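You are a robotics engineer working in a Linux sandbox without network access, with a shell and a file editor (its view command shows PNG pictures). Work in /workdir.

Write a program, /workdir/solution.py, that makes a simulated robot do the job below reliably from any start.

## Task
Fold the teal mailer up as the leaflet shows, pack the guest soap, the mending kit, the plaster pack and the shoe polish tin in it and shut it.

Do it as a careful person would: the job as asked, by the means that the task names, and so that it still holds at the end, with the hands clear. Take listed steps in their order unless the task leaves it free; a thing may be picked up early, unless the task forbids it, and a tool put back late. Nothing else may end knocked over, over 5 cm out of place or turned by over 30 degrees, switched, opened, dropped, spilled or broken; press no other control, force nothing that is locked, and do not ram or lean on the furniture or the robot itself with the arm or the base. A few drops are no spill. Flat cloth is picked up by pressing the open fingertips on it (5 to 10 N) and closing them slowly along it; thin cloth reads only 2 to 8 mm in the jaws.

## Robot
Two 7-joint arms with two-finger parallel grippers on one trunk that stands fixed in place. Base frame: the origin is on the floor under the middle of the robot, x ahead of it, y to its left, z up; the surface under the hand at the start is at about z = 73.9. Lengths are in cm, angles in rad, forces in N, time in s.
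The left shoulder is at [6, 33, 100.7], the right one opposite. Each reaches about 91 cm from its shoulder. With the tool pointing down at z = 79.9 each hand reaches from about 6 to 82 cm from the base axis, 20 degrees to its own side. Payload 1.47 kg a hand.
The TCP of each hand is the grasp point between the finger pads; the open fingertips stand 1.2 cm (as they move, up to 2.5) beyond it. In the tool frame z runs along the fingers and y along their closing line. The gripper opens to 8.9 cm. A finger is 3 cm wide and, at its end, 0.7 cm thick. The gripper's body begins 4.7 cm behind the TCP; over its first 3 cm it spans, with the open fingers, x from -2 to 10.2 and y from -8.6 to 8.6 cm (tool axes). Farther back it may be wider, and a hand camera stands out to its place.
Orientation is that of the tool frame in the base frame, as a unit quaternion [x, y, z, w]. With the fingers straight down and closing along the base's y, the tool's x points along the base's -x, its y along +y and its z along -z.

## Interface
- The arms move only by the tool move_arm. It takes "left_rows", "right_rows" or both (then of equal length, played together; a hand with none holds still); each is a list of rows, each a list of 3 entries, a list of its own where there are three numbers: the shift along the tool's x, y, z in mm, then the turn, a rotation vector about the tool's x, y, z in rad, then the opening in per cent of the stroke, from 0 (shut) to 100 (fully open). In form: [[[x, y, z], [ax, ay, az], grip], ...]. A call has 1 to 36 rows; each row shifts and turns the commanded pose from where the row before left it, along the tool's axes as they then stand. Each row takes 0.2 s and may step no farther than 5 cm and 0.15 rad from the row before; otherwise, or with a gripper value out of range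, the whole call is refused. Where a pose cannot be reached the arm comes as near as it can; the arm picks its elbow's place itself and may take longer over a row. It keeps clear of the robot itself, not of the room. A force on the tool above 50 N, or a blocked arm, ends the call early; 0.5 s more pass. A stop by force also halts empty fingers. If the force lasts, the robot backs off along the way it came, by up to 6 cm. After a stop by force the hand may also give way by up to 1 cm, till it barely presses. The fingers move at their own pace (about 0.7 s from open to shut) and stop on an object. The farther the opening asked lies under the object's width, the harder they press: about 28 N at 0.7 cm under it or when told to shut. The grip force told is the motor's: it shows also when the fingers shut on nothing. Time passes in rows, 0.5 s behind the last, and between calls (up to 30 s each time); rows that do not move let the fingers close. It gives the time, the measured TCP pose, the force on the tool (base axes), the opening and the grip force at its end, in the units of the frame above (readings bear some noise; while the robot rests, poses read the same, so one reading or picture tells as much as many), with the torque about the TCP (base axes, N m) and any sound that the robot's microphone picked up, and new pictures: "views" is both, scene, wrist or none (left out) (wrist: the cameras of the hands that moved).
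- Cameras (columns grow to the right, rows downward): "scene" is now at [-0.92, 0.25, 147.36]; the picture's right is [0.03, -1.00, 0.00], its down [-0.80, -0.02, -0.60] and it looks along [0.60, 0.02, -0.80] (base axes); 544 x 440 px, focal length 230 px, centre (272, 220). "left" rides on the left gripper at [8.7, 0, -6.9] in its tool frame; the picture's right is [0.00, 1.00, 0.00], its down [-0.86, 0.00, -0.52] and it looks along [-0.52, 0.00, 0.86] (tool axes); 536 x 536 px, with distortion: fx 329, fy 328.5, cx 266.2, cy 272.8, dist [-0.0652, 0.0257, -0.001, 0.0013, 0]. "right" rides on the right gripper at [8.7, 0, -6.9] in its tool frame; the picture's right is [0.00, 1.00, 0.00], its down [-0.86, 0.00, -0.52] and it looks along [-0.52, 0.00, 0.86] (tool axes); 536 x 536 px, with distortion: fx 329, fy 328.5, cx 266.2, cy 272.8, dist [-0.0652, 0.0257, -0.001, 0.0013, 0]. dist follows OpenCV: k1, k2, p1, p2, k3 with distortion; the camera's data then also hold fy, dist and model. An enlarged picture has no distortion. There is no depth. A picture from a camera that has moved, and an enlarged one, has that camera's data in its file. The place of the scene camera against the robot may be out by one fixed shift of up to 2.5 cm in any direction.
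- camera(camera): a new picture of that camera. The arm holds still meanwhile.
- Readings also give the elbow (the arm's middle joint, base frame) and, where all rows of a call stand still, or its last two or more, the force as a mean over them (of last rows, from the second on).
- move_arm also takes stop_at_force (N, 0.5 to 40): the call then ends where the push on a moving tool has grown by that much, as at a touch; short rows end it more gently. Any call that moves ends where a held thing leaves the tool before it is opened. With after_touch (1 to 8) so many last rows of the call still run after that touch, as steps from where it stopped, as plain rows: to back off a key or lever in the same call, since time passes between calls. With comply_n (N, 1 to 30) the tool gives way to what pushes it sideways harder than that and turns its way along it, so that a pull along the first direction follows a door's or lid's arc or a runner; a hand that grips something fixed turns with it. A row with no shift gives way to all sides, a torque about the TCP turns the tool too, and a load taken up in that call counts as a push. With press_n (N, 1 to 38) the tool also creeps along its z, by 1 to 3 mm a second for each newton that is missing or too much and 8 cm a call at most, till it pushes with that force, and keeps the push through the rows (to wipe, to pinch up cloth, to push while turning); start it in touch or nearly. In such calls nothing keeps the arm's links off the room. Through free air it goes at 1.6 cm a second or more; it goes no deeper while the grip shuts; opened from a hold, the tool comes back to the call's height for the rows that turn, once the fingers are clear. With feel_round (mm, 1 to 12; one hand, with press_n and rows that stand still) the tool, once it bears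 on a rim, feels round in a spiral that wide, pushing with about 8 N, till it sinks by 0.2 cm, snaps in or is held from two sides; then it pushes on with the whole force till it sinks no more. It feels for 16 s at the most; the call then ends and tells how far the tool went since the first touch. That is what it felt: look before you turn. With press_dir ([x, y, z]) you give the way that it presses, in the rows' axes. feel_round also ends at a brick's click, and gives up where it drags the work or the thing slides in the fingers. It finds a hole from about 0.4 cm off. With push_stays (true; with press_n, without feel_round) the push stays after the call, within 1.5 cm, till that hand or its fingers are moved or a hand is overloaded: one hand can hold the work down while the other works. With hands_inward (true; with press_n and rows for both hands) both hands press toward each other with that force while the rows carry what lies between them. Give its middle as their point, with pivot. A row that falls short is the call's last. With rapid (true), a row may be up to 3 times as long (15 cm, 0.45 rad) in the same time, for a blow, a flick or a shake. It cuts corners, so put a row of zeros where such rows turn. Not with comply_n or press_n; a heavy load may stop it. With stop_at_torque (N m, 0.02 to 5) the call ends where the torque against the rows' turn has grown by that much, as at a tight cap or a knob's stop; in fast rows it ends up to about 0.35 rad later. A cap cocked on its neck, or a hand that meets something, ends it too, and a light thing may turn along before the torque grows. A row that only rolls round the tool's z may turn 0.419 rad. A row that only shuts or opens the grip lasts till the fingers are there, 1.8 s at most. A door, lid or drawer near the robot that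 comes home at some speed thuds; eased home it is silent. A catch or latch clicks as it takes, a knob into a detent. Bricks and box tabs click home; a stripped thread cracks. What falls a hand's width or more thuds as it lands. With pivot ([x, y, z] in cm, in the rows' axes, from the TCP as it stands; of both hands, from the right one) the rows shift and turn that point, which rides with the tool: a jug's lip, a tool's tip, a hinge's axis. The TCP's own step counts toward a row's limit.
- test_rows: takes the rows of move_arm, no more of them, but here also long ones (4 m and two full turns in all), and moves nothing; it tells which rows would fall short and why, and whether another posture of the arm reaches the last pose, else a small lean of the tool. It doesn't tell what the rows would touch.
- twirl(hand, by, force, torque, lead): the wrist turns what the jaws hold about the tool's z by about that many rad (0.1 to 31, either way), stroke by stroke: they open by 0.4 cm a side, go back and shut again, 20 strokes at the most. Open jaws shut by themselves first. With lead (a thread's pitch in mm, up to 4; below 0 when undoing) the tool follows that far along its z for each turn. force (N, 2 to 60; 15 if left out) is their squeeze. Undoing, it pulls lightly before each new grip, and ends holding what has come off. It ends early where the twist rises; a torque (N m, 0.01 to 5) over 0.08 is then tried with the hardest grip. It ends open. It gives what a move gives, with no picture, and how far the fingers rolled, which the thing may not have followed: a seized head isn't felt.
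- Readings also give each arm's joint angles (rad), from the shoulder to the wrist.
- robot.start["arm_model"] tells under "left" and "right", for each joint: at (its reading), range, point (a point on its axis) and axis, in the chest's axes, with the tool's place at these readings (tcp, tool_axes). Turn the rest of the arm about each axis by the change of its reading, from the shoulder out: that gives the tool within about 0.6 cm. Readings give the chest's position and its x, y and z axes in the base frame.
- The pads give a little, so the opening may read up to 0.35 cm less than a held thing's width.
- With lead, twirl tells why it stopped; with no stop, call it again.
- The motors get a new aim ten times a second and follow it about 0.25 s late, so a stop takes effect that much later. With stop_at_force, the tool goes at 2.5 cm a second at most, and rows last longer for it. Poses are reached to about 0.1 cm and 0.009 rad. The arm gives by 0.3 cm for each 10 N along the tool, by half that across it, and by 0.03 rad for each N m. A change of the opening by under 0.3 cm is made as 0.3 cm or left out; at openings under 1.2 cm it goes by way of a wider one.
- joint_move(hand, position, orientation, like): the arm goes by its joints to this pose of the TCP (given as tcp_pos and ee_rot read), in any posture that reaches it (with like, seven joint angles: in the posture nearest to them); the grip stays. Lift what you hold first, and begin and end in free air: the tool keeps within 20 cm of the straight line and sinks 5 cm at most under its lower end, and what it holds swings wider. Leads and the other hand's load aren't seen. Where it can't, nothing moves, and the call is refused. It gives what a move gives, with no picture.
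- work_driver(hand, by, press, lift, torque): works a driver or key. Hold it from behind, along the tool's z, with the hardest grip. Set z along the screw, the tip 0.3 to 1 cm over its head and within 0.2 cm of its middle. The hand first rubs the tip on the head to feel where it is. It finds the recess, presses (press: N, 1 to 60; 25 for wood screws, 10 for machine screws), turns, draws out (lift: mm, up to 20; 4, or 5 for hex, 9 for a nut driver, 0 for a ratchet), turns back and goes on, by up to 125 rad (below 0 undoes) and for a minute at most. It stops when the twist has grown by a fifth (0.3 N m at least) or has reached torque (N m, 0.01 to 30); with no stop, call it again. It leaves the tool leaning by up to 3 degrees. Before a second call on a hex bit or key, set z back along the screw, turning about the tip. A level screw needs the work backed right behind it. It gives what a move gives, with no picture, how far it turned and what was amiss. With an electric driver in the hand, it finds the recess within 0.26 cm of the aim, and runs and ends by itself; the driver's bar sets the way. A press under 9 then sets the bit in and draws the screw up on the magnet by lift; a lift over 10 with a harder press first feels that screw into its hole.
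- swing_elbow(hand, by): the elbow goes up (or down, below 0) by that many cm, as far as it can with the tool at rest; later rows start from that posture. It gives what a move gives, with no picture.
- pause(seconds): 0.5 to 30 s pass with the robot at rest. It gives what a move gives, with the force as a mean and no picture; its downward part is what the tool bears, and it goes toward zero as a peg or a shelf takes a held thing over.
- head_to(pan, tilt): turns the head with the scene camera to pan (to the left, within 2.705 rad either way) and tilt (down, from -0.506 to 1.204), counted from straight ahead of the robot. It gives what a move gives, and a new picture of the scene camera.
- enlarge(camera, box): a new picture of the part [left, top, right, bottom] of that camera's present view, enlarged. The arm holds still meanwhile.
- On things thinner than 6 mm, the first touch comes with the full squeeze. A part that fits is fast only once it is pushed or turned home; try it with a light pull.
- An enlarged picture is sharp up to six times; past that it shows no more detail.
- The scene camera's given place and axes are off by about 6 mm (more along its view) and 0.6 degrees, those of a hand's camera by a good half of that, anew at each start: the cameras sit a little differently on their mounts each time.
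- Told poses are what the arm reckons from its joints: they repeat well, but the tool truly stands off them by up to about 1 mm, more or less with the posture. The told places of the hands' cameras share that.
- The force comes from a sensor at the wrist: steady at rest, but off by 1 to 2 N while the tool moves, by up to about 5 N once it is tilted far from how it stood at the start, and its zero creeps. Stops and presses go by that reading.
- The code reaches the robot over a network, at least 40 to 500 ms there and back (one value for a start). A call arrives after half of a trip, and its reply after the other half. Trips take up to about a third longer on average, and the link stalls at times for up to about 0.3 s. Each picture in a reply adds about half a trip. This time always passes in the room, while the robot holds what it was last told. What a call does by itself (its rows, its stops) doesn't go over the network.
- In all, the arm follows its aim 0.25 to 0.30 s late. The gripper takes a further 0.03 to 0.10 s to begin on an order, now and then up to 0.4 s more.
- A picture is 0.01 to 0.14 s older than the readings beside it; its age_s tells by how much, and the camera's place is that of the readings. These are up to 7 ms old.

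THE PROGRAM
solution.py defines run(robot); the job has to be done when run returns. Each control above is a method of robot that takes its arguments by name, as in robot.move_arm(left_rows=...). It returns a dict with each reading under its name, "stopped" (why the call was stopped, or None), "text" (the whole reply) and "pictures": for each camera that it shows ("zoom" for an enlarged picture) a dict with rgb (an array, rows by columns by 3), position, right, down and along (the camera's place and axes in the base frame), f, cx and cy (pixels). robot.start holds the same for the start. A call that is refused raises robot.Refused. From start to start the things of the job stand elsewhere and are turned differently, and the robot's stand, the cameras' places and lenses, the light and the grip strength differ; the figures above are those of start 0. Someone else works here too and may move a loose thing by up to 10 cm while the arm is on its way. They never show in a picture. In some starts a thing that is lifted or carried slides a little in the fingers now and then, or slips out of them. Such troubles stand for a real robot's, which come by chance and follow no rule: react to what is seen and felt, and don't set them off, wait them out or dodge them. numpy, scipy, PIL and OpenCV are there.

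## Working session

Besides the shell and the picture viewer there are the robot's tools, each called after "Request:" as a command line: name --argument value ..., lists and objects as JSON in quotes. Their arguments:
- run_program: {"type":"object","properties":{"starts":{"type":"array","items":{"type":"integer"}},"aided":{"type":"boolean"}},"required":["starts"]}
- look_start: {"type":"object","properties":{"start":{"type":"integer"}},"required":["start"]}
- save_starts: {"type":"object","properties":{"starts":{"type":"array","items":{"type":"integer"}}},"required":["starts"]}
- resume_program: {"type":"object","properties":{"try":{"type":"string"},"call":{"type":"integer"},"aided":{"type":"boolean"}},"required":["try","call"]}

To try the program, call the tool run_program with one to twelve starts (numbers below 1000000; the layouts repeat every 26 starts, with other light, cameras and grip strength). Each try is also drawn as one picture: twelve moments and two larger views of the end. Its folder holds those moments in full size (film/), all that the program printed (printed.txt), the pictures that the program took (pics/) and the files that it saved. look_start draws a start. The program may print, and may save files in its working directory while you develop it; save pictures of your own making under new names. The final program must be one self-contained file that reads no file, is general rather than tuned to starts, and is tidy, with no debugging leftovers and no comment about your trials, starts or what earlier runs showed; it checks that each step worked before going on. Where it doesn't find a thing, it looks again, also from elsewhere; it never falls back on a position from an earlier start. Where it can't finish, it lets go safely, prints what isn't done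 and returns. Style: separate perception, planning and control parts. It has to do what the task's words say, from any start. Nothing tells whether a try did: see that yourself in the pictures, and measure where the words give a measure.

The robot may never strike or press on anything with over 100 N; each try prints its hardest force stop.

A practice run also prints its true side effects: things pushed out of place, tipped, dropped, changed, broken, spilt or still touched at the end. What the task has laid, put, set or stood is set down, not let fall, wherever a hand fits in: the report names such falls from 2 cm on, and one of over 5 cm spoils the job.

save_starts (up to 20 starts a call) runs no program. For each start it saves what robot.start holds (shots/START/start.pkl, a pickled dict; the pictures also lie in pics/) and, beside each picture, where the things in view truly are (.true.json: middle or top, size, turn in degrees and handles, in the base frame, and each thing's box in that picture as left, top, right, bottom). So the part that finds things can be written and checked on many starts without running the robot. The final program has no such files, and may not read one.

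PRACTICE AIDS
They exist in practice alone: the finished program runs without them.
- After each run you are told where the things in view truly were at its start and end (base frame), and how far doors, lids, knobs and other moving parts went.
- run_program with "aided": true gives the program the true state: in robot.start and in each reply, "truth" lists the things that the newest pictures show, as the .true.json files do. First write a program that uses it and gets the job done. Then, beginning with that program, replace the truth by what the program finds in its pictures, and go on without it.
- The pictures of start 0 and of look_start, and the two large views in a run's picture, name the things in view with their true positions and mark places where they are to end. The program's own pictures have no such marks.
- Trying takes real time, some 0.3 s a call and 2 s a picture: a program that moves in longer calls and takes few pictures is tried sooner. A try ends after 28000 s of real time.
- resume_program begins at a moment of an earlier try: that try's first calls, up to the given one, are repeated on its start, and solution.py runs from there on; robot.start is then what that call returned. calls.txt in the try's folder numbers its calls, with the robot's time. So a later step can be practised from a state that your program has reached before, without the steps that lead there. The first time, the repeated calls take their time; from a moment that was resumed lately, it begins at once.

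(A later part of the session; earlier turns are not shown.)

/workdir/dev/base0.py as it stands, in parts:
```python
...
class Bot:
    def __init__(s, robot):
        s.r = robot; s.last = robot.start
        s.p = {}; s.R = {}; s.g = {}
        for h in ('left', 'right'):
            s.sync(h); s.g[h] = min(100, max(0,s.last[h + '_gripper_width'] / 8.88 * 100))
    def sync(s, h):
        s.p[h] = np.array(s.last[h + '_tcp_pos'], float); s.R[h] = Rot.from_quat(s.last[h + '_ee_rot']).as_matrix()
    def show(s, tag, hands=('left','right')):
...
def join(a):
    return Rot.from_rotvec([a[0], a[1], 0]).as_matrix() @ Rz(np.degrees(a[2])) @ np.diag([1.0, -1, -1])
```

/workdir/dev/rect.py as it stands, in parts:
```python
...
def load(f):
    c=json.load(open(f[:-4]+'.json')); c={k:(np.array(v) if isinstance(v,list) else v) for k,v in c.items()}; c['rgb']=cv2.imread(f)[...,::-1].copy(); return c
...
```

View /tmp/a.png

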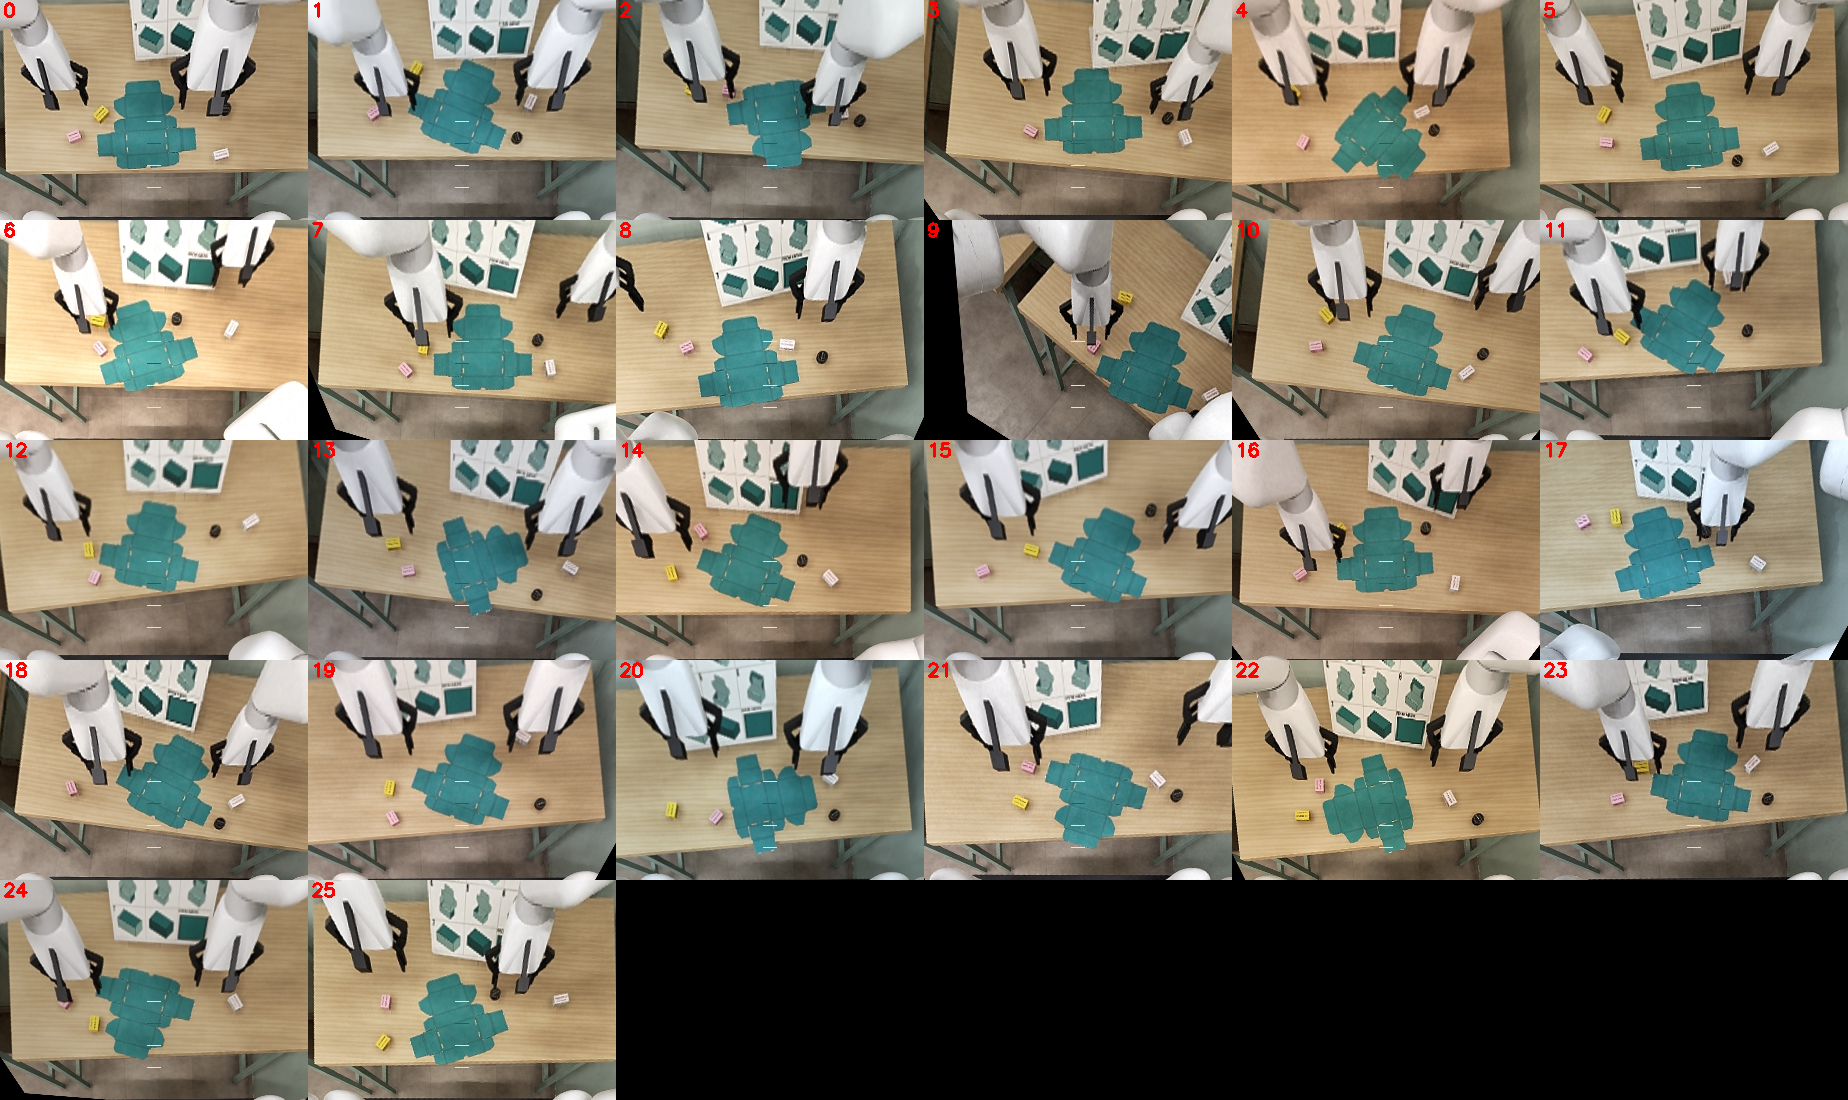

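```bash
mkdir -p /workdir/src; cd /workdir
cat > src/10_geometry.py <<'E'
"""Folds the teal mailer, packs four small goods in it and shuts it.

Lengths are in cm and angles in degrees unless a name says otherwise. The mailer's own frame has its
origin on the table under the middle of its floor, u toward the lid, v to the left and z up.
"""
from dataclasses import dataclass, replace

import cv2
import numpy as np
from scipy import ndimage
from scipy.optimize import least_squares
from scipy.spatial.transform import Rotation

# ======================================================================================================
# Geometry: the mailer, the hands and frames on the table
# ======================================================================================================

LEFT, RIGHT = 1, -1
HAND = {LEFT: "left", RIGHT: "right"}
UP = np.array([0.0, 0.0, 1.0])
CARD = 0.3


def vec(*values):
    return np.array(values, float)


def unit(v):
    return np.asarray(v, float) / np.linalg.norm(v)


def turn(axis, degrees):
    return cv2.Rodrigues(np.asarray(axis, float) * np.radians(degrees))[0]


def wrap(degrees, period=360.0):
    return (degrees + period / 2) % period - period / 2


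@dataclass(frozen=True)
class Panel:
    """One stiff piece of the blank, as it lies flat: its crease and its outline in (u, v)."""
    parent: object
    crease: tuple
    axis: tuple
    outline: tuple


def _both_halves(half):
    return tuple(half) + tuple((u, -v) for u, v in reversed(half))


def _cut_pattern():
    panels = {
        "floor": Panel(None, (0, 0), (0, 1), _both_halves([(-5.4, 9.58), (5.4, 9.58)])),
        "front": Panel("floor", (-5.4, 0), (0, 1), _both_halves(
            [(-10.45, 0.3), (-10.8, 0.85), (-11.45, 1.05), (-11.45, 9.24), (-5.4, 9.24)])),
        "back": Panel("floor", (5.4, 0), (0, -1), _both_halves([(5.4, 9.24), (11.52, 9.24)])),
        "lid": Panel("back", (11.52, 0), (0, -1), _both_halves([(11.52, 8.4), (21.96, 8.4)])),
        "tuck": Panel("lid", (21.96, 0), (0, -1), _both_halves(
            [(21.96, 7.9), (25.2, 7.9), (26.2, 7.6), (27.0, 6.8), (27.35, 5.7)])),
    }
    ear = [(5.7, 9.24), (5.7, 13.6), (6.1, 14.05), (9.8, 14.05), (11.1, 11.65), (11.3, 9.24)]
    wing = [(11.75, 8.4), (11.9, 9.4), (12.5, 10.6), (13.6, 11.8), (16.1, 13.55), (19.5, 13.55), (21.25, 8.4)]
    for side in (LEFT, RIGHT):
        for name, parent, crease, outline in (
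                ("front ear", "front", 9.24, [(-u, v) for u, v in reversed(ear)]),
                ("back ear", "back", 9.24, ear),
                ("wing", "lid", 8.4, wing),
                ("outer", "floor", 9.58, [(-5.55, 9.58), (-5.55, 15.68), (5.55, 15.68), (5.55, 9.58)]),
                ("top", ("outer", side), 15.68, [(-5.15, 15.68), (-5.15, 16.35), (5.15, 16.35), (5.15, 15.68)]),
                ("inner", ("top", side), 16.35, [(-5.15, 16.35), (-4.8, 22.05), (4.8, 22.05), (5.15, 16.35)])):
            points = tuple((u, side * v) for u, v in outline[::side])
            panels[name, side] = Panel(parent, (0, side * crease), (side, 0), points)
    return panels


PANELS = _cut_pattern()


def panel_frames(folds):
    """Rotation and shift that take each panel from the flat blank to where these crease angles put it."""
    frames = {None: (np.eye(3), np.zeros(3))}
    for name, panel in PANELS.items():
        rot, shift = frames[panel.parent]
        bend = turn((*panel.axis, 0), folds.get(name, 0.0))
        crease = vec(*panel.crease, CARD / 2)
        frames[name] = rot @ bend, shift + rot @ (crease - bend @ crease)
    del frames[None]
    return frames


@dataclass(frozen=True)
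class Pose:
    """A hand: the point midway between its fingertips, its tool axes and its opening."""
    tip: np.ndarray
    rot: np.ndarray
    width: float = 0.0

    @property
    def tcp(self):
        return self.tip - self.rot[:, 2] * finger_reach(self.width)

    def shifted(self, by):
        return replace(self, tip=self.tip + by)

    def opened(self, width):
        return replace(self, width=width)


def finger_reach(width):
    """How far the fingertips stand beyond the TCP; they swing on 5.5 cm links."""
    return np.sqrt(5.5 ** 2 - (width / 2 - 0.89) ** 2) - 3.0


def attitude(lean_x, lean_y, heading):
    """Tool axes with the wrist leaning so far toward x and y, and the camera on the side of the heading."""
    return turn((-lean_y, lean_x, 0), 1.0) @ turn(UP, heading) @ np.diag([1.0, -1.0, -1.0])


def lean_and_heading(rot, hand):
    """The reverse of attitude, with the heading inside the span that this hand's wrist can roll through."""
    back = -rot[:, 2]
    lean = back[:2] / max(np.hypot(*back[:2]), 1e-9) * np.degrees(np.arccos(np.clip(back[2], -1, 1)))
    camera = turn((-lean[1], lean[0], 0), -1.0) @ rot[:, 0]
    middle = -30.0 * hand
    return vec(*lean, middle + wrap(np.degrees(np.arctan2(camera[1], camera[0])) - middle))


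SHUT_TIP = np.array([(a * x, b * y, z) for x, y, z in ((1.5, 0.65, 0.0), (0.6, 1.3, -0.85))
                     for a in (1, -1) for b in (1, -1)])


@dataclass(frozen=True)
class Site:
    """A frame on the table. With side = RIGHT it is mirrored, so that v counts outward on that side."""
    origin: np.ndarray
    yaw: float
    side: int = LEFT

    def on(self, side):
        return replace(self, side=side)

    def direction(self, u, v, z):
        return turn(UP, self.yaw) @ vec(u, self.side * v, z)

    def point(self, u, v, z):
        return self.origin + self.direction(u, v, z)

    def local(self, point):
        return (np.asarray(point) - self.origin) @ turn(UP, self.yaw) * (1, self.side, 1)

    def rot(self, aim):
        lean_u, lean_v, heading = aim
        return turn(UP, self.yaw) @ attitude(lean_u, self.side * lean_v, self.side * heading)

    def pose(self, at, aim, width=0.0):
        return Pose(self.point(*at), self.rot(aim), width)

    def against(self, panel, spot, folds, aim, gap=0.0, inside=False):
        """Shut fingertips that touch a panel's outside (or inside) at a spot of the flat blank."""
        rot, shift = panel_frames(folds)[panel]
        yaw = turn(UP, self.yaw)
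        point = self.origin + yaw @ (rot @ vec(spot[0], self.side * spot[1], CARD * inside) + shift)
        normal = yaw @ rot[:, 2] * (1 if inside else -1)
        tool = self.rot(aim)
        return Pose(point + normal * (gap - np.min(SHUT_TIP @ tool.T @ normal)), tool)

E
cat > src/40_control.py <<'E'

# ======================================================================================================
# Control: moving the hands
# ======================================================================================================

STROKE = 8.88
FAST, STEADY, SLOW = 4.0, 1.2, 0.5


class Setback(Exception):
    """A step did not go as planned."""


class Arms:
    """Plays lists of poses on one hand or both and keeps track of what was commanded."""

    def __init__(self, robot):
        self.robot = robot
        self.reply = robot.start
        self.pose = {hand: self.measured(hand) for hand in HAND}
        self.heard = ""

    def measured(self, hand):
        name = HAND[hand]
        rot = Rotation.from_quat(self.reply[name + "_ee_rot"]).as_matrix()
        width = float(np.clip(self.reply[name + "_gripper_width"], 0, STROKE))
        return Pose(vec(*self.reply[name + "_tcp_pos"]) + rot[:, 2] * finger_reach(width), rot, width)

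    def force(self, hand):
        return vec(*self.reply[HAND[hand] + "_force"])

    def go(self, hand, *poses, pace=FAST, **options):
        return self.together({hand: poses}, pace=pace, **options)

    def together(self, paths, pace=FAST, **options):
        """Goes through the poses at up to `pace` cm a row. True if a touch that was asked for ended it."""
        steps = self._steps(paths, pace)
        for first in range(0, len(steps), 36):
            rows = {hand: [] for hand in paths}
            for step in steps[first:first + 36]:
                for hand, pose in step.items():
                    rows[hand].append(self._row(self.pose[hand], pose))
                    self.pose[hand] = pose
            self.reply = self.robot.move_arm(**{HAND[hand] + "_rows": rows[hand] for hand in rows}, **options)
            text = self.reply["text"]
            self.heard += text
            if self.reply["stopped"] or "out of reach" in text:
                for hand in paths:
                    self._take_measured(hand)
                if "as much as was asked" in text:
                    return True
                raise Setback("an arm stopped short: " + str(self.reply["stopped"] or "out of reach"))
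        return False

    def _take_measured(self, hand):
        now, width = self.measured(hand), self.pose[hand].width
        self.pose[hand] = Pose(now.tcp + now.rot[:, 2] * finger_reach(width), now.rot, width)

    def _steps(self, paths, pace):
        steps, last = [], dict(self.pose)
        for index in range(max(map(len, paths.values()))):
            goal = {hand: path[min(index, len(path) - 1)] for hand, path in paths.items()}
            aims = {hand: (lean_and_heading(last[hand].rot, hand), lean_and_heading(goal[hand].rot, hand))
                    for hand in goal}
            count = 1
            for hand, (start, end) in aims.items():
                swing = np.hypot(*(end - start)[:2]) + abs(end[2] - start[2])
                way = np.linalg.norm(goal[hand].tip - last[hand].tip)
                count = max(count, int(np.ceil(max(way / pace, swing / 8.2) - 1e-6)))
            for part in np.arange(1, count + 1) / count:
                steps.append({hand: Pose(last[hand].tip + part * (goal[hand].tip - last[hand].tip),
                                         attitude(*(start + part * (end - start))),
                                         last[hand].width + part * (goal[hand].width - last[hand].width))
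                              for hand, (start, end) in aims.items()})
            last.update(goal)
        return steps

    @staticmethod
    def _row(start, end):
        shift = start.rot.T @ (end.tcp - start.tcp) * 10
        twist = Rotation.from_matrix(start.rot.T @ end.rot).as_rotvec()
        return [shift.tolist(), twist.tolist(), float(np.clip(end.width / STROKE * 100, 0, 100))]

E
cat > dev/kin.py <<'E'
"""offline IK + clearance. exec after the src parts."""
import pickle, numpy as np
from scipy.spatial import cKDTree
np.set_printoptions(precision=2, suppress=True, linewidth=200)
START0 = pickle.load(open('/workdir/shots/0/start.pkl','rb'))
def fk(hand, q):
    m = START0['arm_model'][HAND[hand]]; R = np.eye(3); t = vec(0,0,100.68); P=[]; A=[]
    for i in range(7):
        p = vec(*m['point'][i]); a = unit(m['axis'][i]); P.append(R@p+t); A.append(R@a)
        B = turn(a, np.degrees(q[i]-m['at'][i])); t = t + R@(p-B@p); R = R@B
    return R@vec(*m['tcp'])+t, R@np.array(m['tool_axes']).T, np.array(P), np.array(A)
RANGE = np.array(START0['arm_model']['left']['range'])
def ik(hand, q, tcp, rot, iters=12):
    q = q.copy()
    for it in range(iters):
        p,R,P,A = fk(hand,q)
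        e = np.r_[(tcp-p)/30, cv2.Rodrigues(rot@R.T)[0].ravel()]
        if it>1 and np.abs(e).max()<3e-4: break
        J = np.vstack([np.cross(A,p-P).T/30, A.T])
        W = np.ones(7)
        for _ in range(2):
            Jw = J*W; Ji = Jw.T@np.linalg.inv(Jw@Jw.T+4e-4*np.eye(6)); dq = Ji@e
            if it<2:
                g = np.zeros(7); g[:3] = np.cross(A[:3],P[3]-P[:3])@vec(0,0.25*hand,1)/30*0.3
                lim = np.maximum(0,np.abs(q-RANGE.mean(1))-(np.ptp(RANGE,axis=1)/2-0.4)); g -= np.sign(q-RANGE.mean(1))*lim*0.5
                dq += (np.eye(7)-Ji@Jw)@(g*W)
            hit = (q+dq<RANGE[:,0])|(q+dq>RANGE[:,1])
            if not hit.any(): break
            W[hit]=0
        q = np.clip(q+dq*min(1,0.3/np.abs(dq).max()),RANGE[:,0],RANGE[:,1]); q[3]=max(q[3],0.42)
    p,R,P,A = fk(hand,q)
    return q, np.linalg.norm(tcp-p)+30*np.linalg.norm(cv2.Rodrigues(rot@R.T)[0]), P
def boxpts(x,y,z,d=0.6):
    g=[np.linspace(a,b,max(2,int(np.ceil((b-a)/d))+1)) for a,b in (x,y,z)]
    G=np.stack(np.meshgrid(*g,indexing='ij'),-1); m=np.ones(G.shape[:3],bool); m[1:-1,1:-1,1:-1]=False; return G[m]
def tube(a,b,r,d=0.8):
    a=vec(*a);b=vec(*b); L=np.linalg.norm(b-a); w=(b-a)/L; x=unit(np.cross(w,[.3,.5,.81])); y=np.cross(w,x)
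    return np.array([a+w*s+r*(np.cos(t)*x+np.sin(t)*y) for s in np.linspace(0,L,int(L/d)+2) for t in np.linspace(0,2*np.pi,int(6.3*r/d)+3)])
_cam = boxpts((-1.3,1.3),(-1.3,1.3),(-2.7,-0.1))@turn((0,1,0),-31.2).T+vec(8.7,0,-6.9)
_body = boxpts((-3.75,3.75),(-5,5),(-15,-4.7),0.8); _body=_body*np.c_[np.where(np.abs(_body[:,1])>3,1-(np.abs(_body[:,1])-3)*0.15,1),np.ones((len(_body),2))]
FIXED = {'body':_body,'conn':boxpts((-6,-3.7),(-1.6,1.6),(-12.5,-8.5)),'cam':np.vstack([_cam,tube((3.7,0,-12.5),(9.2,0,-8.3),0.5)]),'flange':tube((0,0,-15),(0,0,-28),4,1.2)}
_cache={}
def hand_parts(w):
    k=round(w,1)
    if k not in _cache:
        t=finger_reach(k); h=k/2
        fin=np.vstack([boxpts((-1.5,1.5),(h,h+.65),(t-4,t-1.5),.4),boxpts((-.8,.8),(h+.65,h+1.3),(t-4,t-1.5),.4)])
        tip=np.vstack([boxpts((-1.5,1.5),(h,h+.65),(t-1.5,t),.3),boxpts((-.6,.6),(h+.65,h+1.3),(t-1.5,t-.85),.3)])
        a=np.arcsin((h-.89)/5.5); piv=vec(0,3.5,-8.45); kn=turn((1,0,0),-np.degrees(a)-9.3)@(vec(0,5.1,-3.7)-piv)+piv
        pr=[(h+.2,t-4,1.6),(h+1.7,t-4.6,1.6),(h+3.0,t-5.65,1.2),(kn[1],kn[2],.7),(kn[1]*.5+2.4,kn[2]*.5-4.2,.7)]
        link=np.array([(x*(p[2]+s*(q[2]-p[2])),p[0]+s*(q[0]-p[0]),p[1]+s*(q[1]-p[1])) for p,q in zip(pr,pr[1:]) for s in np.linspace(0,1,6) for x in (-1,-.5,0,.5,1)])
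        link=np.vstack([link,[(x,h+.2+s*(1.3-h-.2),t-4.4+s*(-7-t+4.4)) for s in np.linspace(0,1,8) for x in (-1.7,0,1.7)]])
        m=lambda P: np.vstack([P,P*(1,-1,1)])
        _cache[k]={**FIXED,'tip':m(tip),'finger':m(fin),'link':m(link)}
    return _cache[k]
def world_parts(pose): return {k:v@pose.rot.T+pose.tcp for k,v in hand_parts(pose.width).items()}
def poly_dist(P2,poly):
    a=np.array(poly); b=np.roll(a,-1,0); d=b-a; r=P2[:,None]-a; t=np.clip((r*d).sum(-1)/(d*d).sum(-1),0,1)
    dist=np.linalg.norm(r-t[...,None]*d,axis=-1).min(1)
    cond=((a[:,1]>P2[:,None,1])!=(b[:,1]>P2[:,None,1]))&(P2[:,None,0]<a[:,0]+(P2[:,None,1]-a[:,1])*d[:,0]/np.where(d[:,1]==0,1e-9,d[:,1]))
    return np.where(cond.sum(1)%2==1,0,dist)
def card_clear(site,pose,folds,skip=()):
    out=[]; fr=panel_frames(folds); s=site.on(LEFT)
    for part,P in world_parts(pose).items():
        L=s.local(P); out.append((L[:,2].min(),part,'table'))
        for n,(R,t) in fr.items():
            if part=='tip' and n in skip: continue
            Q=(L-t)@R; near=np.abs(Q[:,2]-.15)<3
            if not near.any(): continue
            Q=Q[near]; out.append((np.hypot(poly_dist(Q[:,:2],PANELS[n].outline),Q[:,2]-.15).min()-.15,part,n))
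    return sorted(out,key=lambda x:x[0])
def arm_pts(P): return np.vstack([tube(P[3],P[4],4.5,2),tube(P[4],P[6]+unit(P[4]-P[6])*5,4.5,2)])
def hands_clear(a,b,Pa=None,Pb=None):
    A=world_parts(a);B=world_parts(b)
    if Pa is not None: A['arm']=arm_pts(Pa); B['arm']=arm_pts(Pb)
    nb=np.concatenate([[k]*len(v) for k,v in B.items()]); tr=cKDTree(np.vstack(list(B.values()))); best=(99,'','')
    for k,v in A.items():
        d,i=tr.query(v,distance_upper_bound=12); j=d.argmin()
        if d[j]<best[0]: best=(d[j],k,str(nb[i[j]]))
    return best
class Fake:
    """stands in for the robot: integrates rows, runs IK"""
    def __init__(s):
        s.start=dict(START0); s.q={h:np.array(START0['arm_model'][HAND[h]]['at']) for h in HAND}
        s.t={h:(vec(*START0[HAND[h]+'_tcp_pos']),Rotation.from_quat(START0[HAND[h]+'_ee_rot']).as_matrix(),8.88) for h in HAND}; s.P={h:fk(h,s.q[h])[2] for h in HAND}; s.reset(); s.time=0
    def reset(s): s.stat={h:dict(err=0,stretch=0,lim=9,j=0,jump=0) for h in HAND}; s.hh=(99,'','')
    def pose(s,h): p,R,w=s.t[h]; return Pose(p+R[:,2]*finger_reach(w),R,w)
    def move_arm(s,left_rows=None,right_rows=None,**kw):
        rows={h:r for h,r in ((LEFT,left_rows),(RIGHT,right_rows)) if r}
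        n=len(next(iter(rows.values()))); s.time+=n*.2+.8
        for i in range(n):
            for h,r in rows.items():
                sh,tw,g=r[i]; assert np.linalg.norm(sh)<=50 and np.linalg.norm(tw)<=.15,(sh,tw)
                p,R,w=s.t[h]; s.t[h]=(p+R@vec(*sh)/10,R@Rotation.from_rotvec(tw).as_matrix(),g*.0888)
                q,err,P=ik(h,s.q[h],*s.t[h][:2]); st=s.stat[h]; st['jump']=max(st['jump'],np.abs(q-s.q[h]).max()); s.q[h]=q; s.P[h]=P
                st['err']=max(st['err'],err); st['stretch']=max(st['stretch'],np.linalg.norm(P[4]-P[0]))
                mg=np.minimum(q-RANGE[:,0],RANGE[:,1]-q)
                if mg.min()<st['lim']: st['lim']=mg.min(); st['j']=mg.argmin()+1
            if i%2==0 or i==n-1: s.hh=min(s.hh,hands_clear(s.pose(LEFT),s.pose(RIGHT),s.P[LEFT],s.P[RIGHT]))
        r={'text':'','stopped':None,'time_s':s.time}
        for h in HAND:
            p,R,w=s.t[h]; n=HAND[h]; r.update({n+'_tcp_pos':p,n+'_ee_rot':Rotation.from_matrix(R).as_quat(),n+'_gripper_width':w,n+'_force':[0,0,0]})
        return r
    def report(s):
        o=' '.join(f"{HAND[h][0]}[str{st['stretch']:.1f} J{st['j']}:{st['lim']:.2f}"+(f" ERR{st['err']:.1f}" if st['err']>.15 else '')+(f" JUMP{st['jump']:.1f}" if st['jump']>.45 else '')+']' for h,st in s.stat.items() if st['stretch'])
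        if s.hh[0]<6: o+=f" hh{s.hh[0]:.1f}:{s.hh[1]}/{s.hh[2]}"
        s.reset(); return o
def nm(n): return n if isinstance(n,str) else n[0]+('L' if n[1]>0 else 'R')
def clear_str(site,pose,folds,skip=(),under=1.0):
    return ' '.join(f"{p}/{nm(n)}:{d:.1f}" for d,p,n in [x for x in card_clear(site,pose,folds,skip) if x[0]<under][:5])
E
cat > /tmp/d1.py <<'E'
for f in ('src/10_geometry.py','src/40_control.py','dev/kin.py'): exec(open('/workdir/'+f).read())
import sys
X=float(sys.argv[1]); site=Site(vec(X,0,74),0); F=Fake(); A=Arms(F)
def mv(tag,h,pose,folds,skip=()):
    A.go(h,pose); print(f'{tag:12s}',F.report(),clear_str(site,pose,folds,skip),'| other',clear_str(site,A.pose[-h],folds,('floor','front',('inner',-h),('top',-h),('outer',-h)),0.8).replace('tip/table:0.3',''))
L=site.on(LEFT);R=site.on(RIGHT)
A.together({h:[site.on(h).pose((-5,22,25),(0,0,0))] for h in HAND}); print(F.report())
mv('hold',LEFT,L.against('floor',(3,2),{},(0,35,0),inside=True),{},['floor'])
for a in (-10,30,90,130,165): mv(f'front{a}',RIGHT,R.against('front',(-9.9,2.5),{'front':a},(-40,20,0)),{'front':a},['front'])
A.go(RIGHT,R.pose((-5,22,15),(0,40,0))); F.report()
for a,aim,spot in ((25,(0,70,0),(12,9)),(45,(10,65,0),(12,8)),(70,(20,55,0),(11,7)),(100,(20,50,0),(11,6))): 
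    f={'front':85,'back':a}; mv(f'back{a}',RIGHT,R.against('back',spot,f,aim),f,['back','lid'])
f={'front':85,'back':100}
mv('flap',LEFT,L.pose((0,17,1),(0,30,90),8),f,[('inner',1),('top',1)])
for a,aim,spot in ((100,(20,45,0),(10.5,-3)),(130,(5,35,0),(10.5,-3)),(160,(0,25,0),(10.5,-3))): 
    f={'front':85,'back':a,'lid':min(0,(148-a)*2)}; mv(f'back{a}',RIGHT,R.against('back',spot,f,aim),f,['back','lid'])
E
python3 /tmp/d1.py 54; python3 /tmp/d1.py 40
```

```text
l[str44.7 J7:0.68] r[str44.7 J7:0.72]
hold         l[str48.1 J4:1.06] tip/table:0.3 tip/back:0.8 finger/floor:0.9 | other 
front-10     r[str40.8 J4:0.44 JUMP0.6] tip/table:-3.3 finger/table:-2.2 link/table:-0.4 body/table:-0.4 finger/front:-0.1 | other  tip/back:0.8
front30      r[str27.1 J4:0.47] tip/table:-0.2 finger/front:-0.1 finger/table:0.9 | other  tip/back:0.8
front90      r[str28.2 J4:0.48] finger/front:1.0 | other  tip/back:0.8
front130     r[str31.3 J4:0.61]  | other  body/front:0.6 tip/back:0.8
front165     r[str33.1 J4:0.68] hh4.6:tip/tip tip/floor:0.8 | other  tip/back:0.8
back25       r[str64.6 J6:0.16 ERR5.6 JUMP0.6] link/table:-1.4 body/table:-0.9 finger/back earR:-0.1 finger/wingR:-0.1 tip/wingR:-0.1 | other  tip/back:0.8
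back45       r[str64.6 J6:0.29 ERR9.1] link/wingR:-0.1 finger/wingR:-0.1 body/wingR:-0.1 tip/wingR:-0.1 finger/back:0.2 | other cam/lid:-0.1 cam/wingL:-0.1  tip/back:0.8
back70       r[str64.6 J6:0.29 ERR15.7] body/wingR:-0.1 finger/lid:0.1 finger/wingR:0.2 link/wingR:0.2 tip/wingR:0.2 | other cam/wingL:0.0 body/back:0.2  cam/lid:0.3 body/back earL:0.4
back100      r[str64.6 J6:0.29 ERR17.1] body/wingR:0.6 finger/lid:0.6 finger/back:0.7 finger/wingR:0.8 tip/wingR:0.8 | other link/back:-0.1 link/lid:-0.1 body/lid:-0.1 body/back earL:-0.1 body/wingL:-0.1
flap         l[str47.5 J4:1.03] tip/table:0.2 | other tip/back:-0.0 tip/lid:0.1 body/wingR:0.6 finger/lid:0.6 finger/back:0.7
back100      r[str64.6 J6:0.14 ERR18.6] conn/lid:0.4 body/lid:0.5 finger/lid:0.6 finger/back:0.6 | other tip/table:0.2
back130      r[str64.6 J7:0.00 ERR19.4 JUMP0.5] finger/lid:0.9 | other tip/table:0.2
back160      r[str62.5 J7:0.07] finger/lid:0.8 | other tip/table:0.2
l[str41.0 J7:0.69] r[str43.6 J4:0.73]
hold         l[str36.9 J4:0.57] tip/table:0.3 tip/back:0.8 finger/floor:0.9 | other 
front-10     r[str30.5 J4:0.10 JUMP0.9] tip/table:-3.3 finger/table:-2.2 link/table:-0.4 body/table:-0.4 finger/front:-0.1 | other  tip/back:0.8
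front30      r[str19.1 J4:0.19] tip/table:-0.2 finger/front:-0.1 finger/table:0.9 | other  tip/back:0.8
front90      r[str19.4 J4:0.19] finger/front:1.0 | other  tip/back:0.8
front130     r[str21.5 J4:0.27]  | other  body/front:0.6 tip/back:0.8
front165     r[str23.1 J4:0.33] hh4.6:tip/tip tip/floor:0.8 | other  tip/back:0.8
back25       r[str41.8 J4:0.40] link/table:-1.4 body/table:-0.9 finger/back earR:-0.1 finger/wingR:-0.1 tip/wingR:-0.1 | other  tip/back:0.8
back45       r[str43.7 J2:1.00] link/wingR:-0.1 finger/wingR:-0.1 body/wingR:-0.1 tip/wingR:-0.1 finger/back:0.2 | other cam/lid:-0.1 cam/wingL:-0.1  tip/back:0.8
back70       r[str44.9 J4:1.11] body/wingR:-0.1 finger/lid:0.1 finger/wingR:0.2 link/wingR:0.2 tip/wingR:0.2 | other cam/wingL:0.0 body/back:0.2  cam/lid:0.3 body/back earL:0.4
back100      r[str42.3 J4:1.03] body/wingR:0.6 finger/lid:0.6 finger/back:0.7 finger/wingR:0.8 tip/wingR:0.8 | other link/back:-0.1 link/lid:-0.1 body/lid:-0.1 body/back earL:-0.1 body/wingL:-0.1
flap         l[str36.2 J4:0.56] tip/table:0.2 | other tip/back:-0.0 tip/lid:0.1 body/wingR:0.6 finger/lid:0.6 finger/back:0.7
back100      r[str44.9 J4:1.06] conn/lid:0.4 body/lid:0.5 finger/lid:0.6 finger/back:0.6 | other tip/table:0.2
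back130      r[str42.6 J4:0.88] finger/lid:0.9 | other tip/table:0.2
back160      r[str37.3 J4:0.79] finger/lid:0.8 | other tip/table:0.2
```

```bash
cd /workdir && ls -la . dev src runs | head -100
```

```text
.:
total 44
drwxr-xr-x  8 agent agent 4096 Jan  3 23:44 .
drwxr-xr-x 22 root  root  4096 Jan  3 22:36 ..
drwxr-xr-x  2 agent agent 4096 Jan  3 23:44 dev
drwxr-xr-x  2 agent agent 4096 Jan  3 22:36 pics
drwxr-xr-x 14 agent agent 4096 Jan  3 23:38 runs
drwxr-xr-x 28 agent agent 4096 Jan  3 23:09 shots
-rw-r--r--  1 agent agent 6062 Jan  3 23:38 solution.py
drwxr-xr-x  2 agent agent 4096 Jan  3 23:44 src
drwxr-xr-x  3 agent agent 4096 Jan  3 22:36 start0

dev:
total 32
drwxr-xr-x 2 agent agent 4096 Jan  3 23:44 .
drwxr-xr-x 8 agent agent 4096 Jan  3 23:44 ..
-rw-r--r-- 1 agent agent 4619 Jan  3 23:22 base0.py
-rw-r--r-- 1 agent agent 7425 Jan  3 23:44 kin.py
-rwxr-xr-x 1 agent agent  681 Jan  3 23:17 mont.py
-rw-r--r-- 1 agent agent  536 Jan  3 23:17 rect.py

runs:
total 56
drwxr-xr-x 14 agent agent 4096 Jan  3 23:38 .
drwxr-xr-x  8 agent agent 4096 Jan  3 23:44 ..
drwxr-xr-x  4 agent agent 4096 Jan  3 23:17 003_start0
drwxr-xr-x  4 agent agent 4096 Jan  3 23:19 004_start0
drwxr-xr-x  4 agent agent 4096 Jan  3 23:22 005_start0
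drwxr-xr-x  4 agent agent 4096 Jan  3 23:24 006_start0
drwxr-xr-x  4 agent agent 4096 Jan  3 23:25 007_start0
drwxr-xr-x  4 agent agent 4096 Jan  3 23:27 008_start0
drwxr-xr-x  4 agent agent 4096 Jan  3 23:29 009_start0
drwxr-xr-x  4 agent agent 4096 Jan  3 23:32 010_start0
drwxr-xr-x  4 agent agent 4096 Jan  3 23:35 011_start0
drwxr-xr-x  4 agent agent 4096 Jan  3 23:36 012_start0
drwxr-xr-x  4 agent agent 4096 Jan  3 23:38 013_start0
drwxr-xr-x  4 agent agent 4096 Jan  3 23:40 014_start0

src:
total 20
drwxr-xr-x 2 agent agent 4096 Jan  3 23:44 .
drwxr-xr-x 8 agent agent 4096 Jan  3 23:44 ..
-rw-r--r-- 1 agent agent 6334 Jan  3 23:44 10_geometry.py
-rw-r--r-- 1 agent agent 3820 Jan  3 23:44 40_control.py
```

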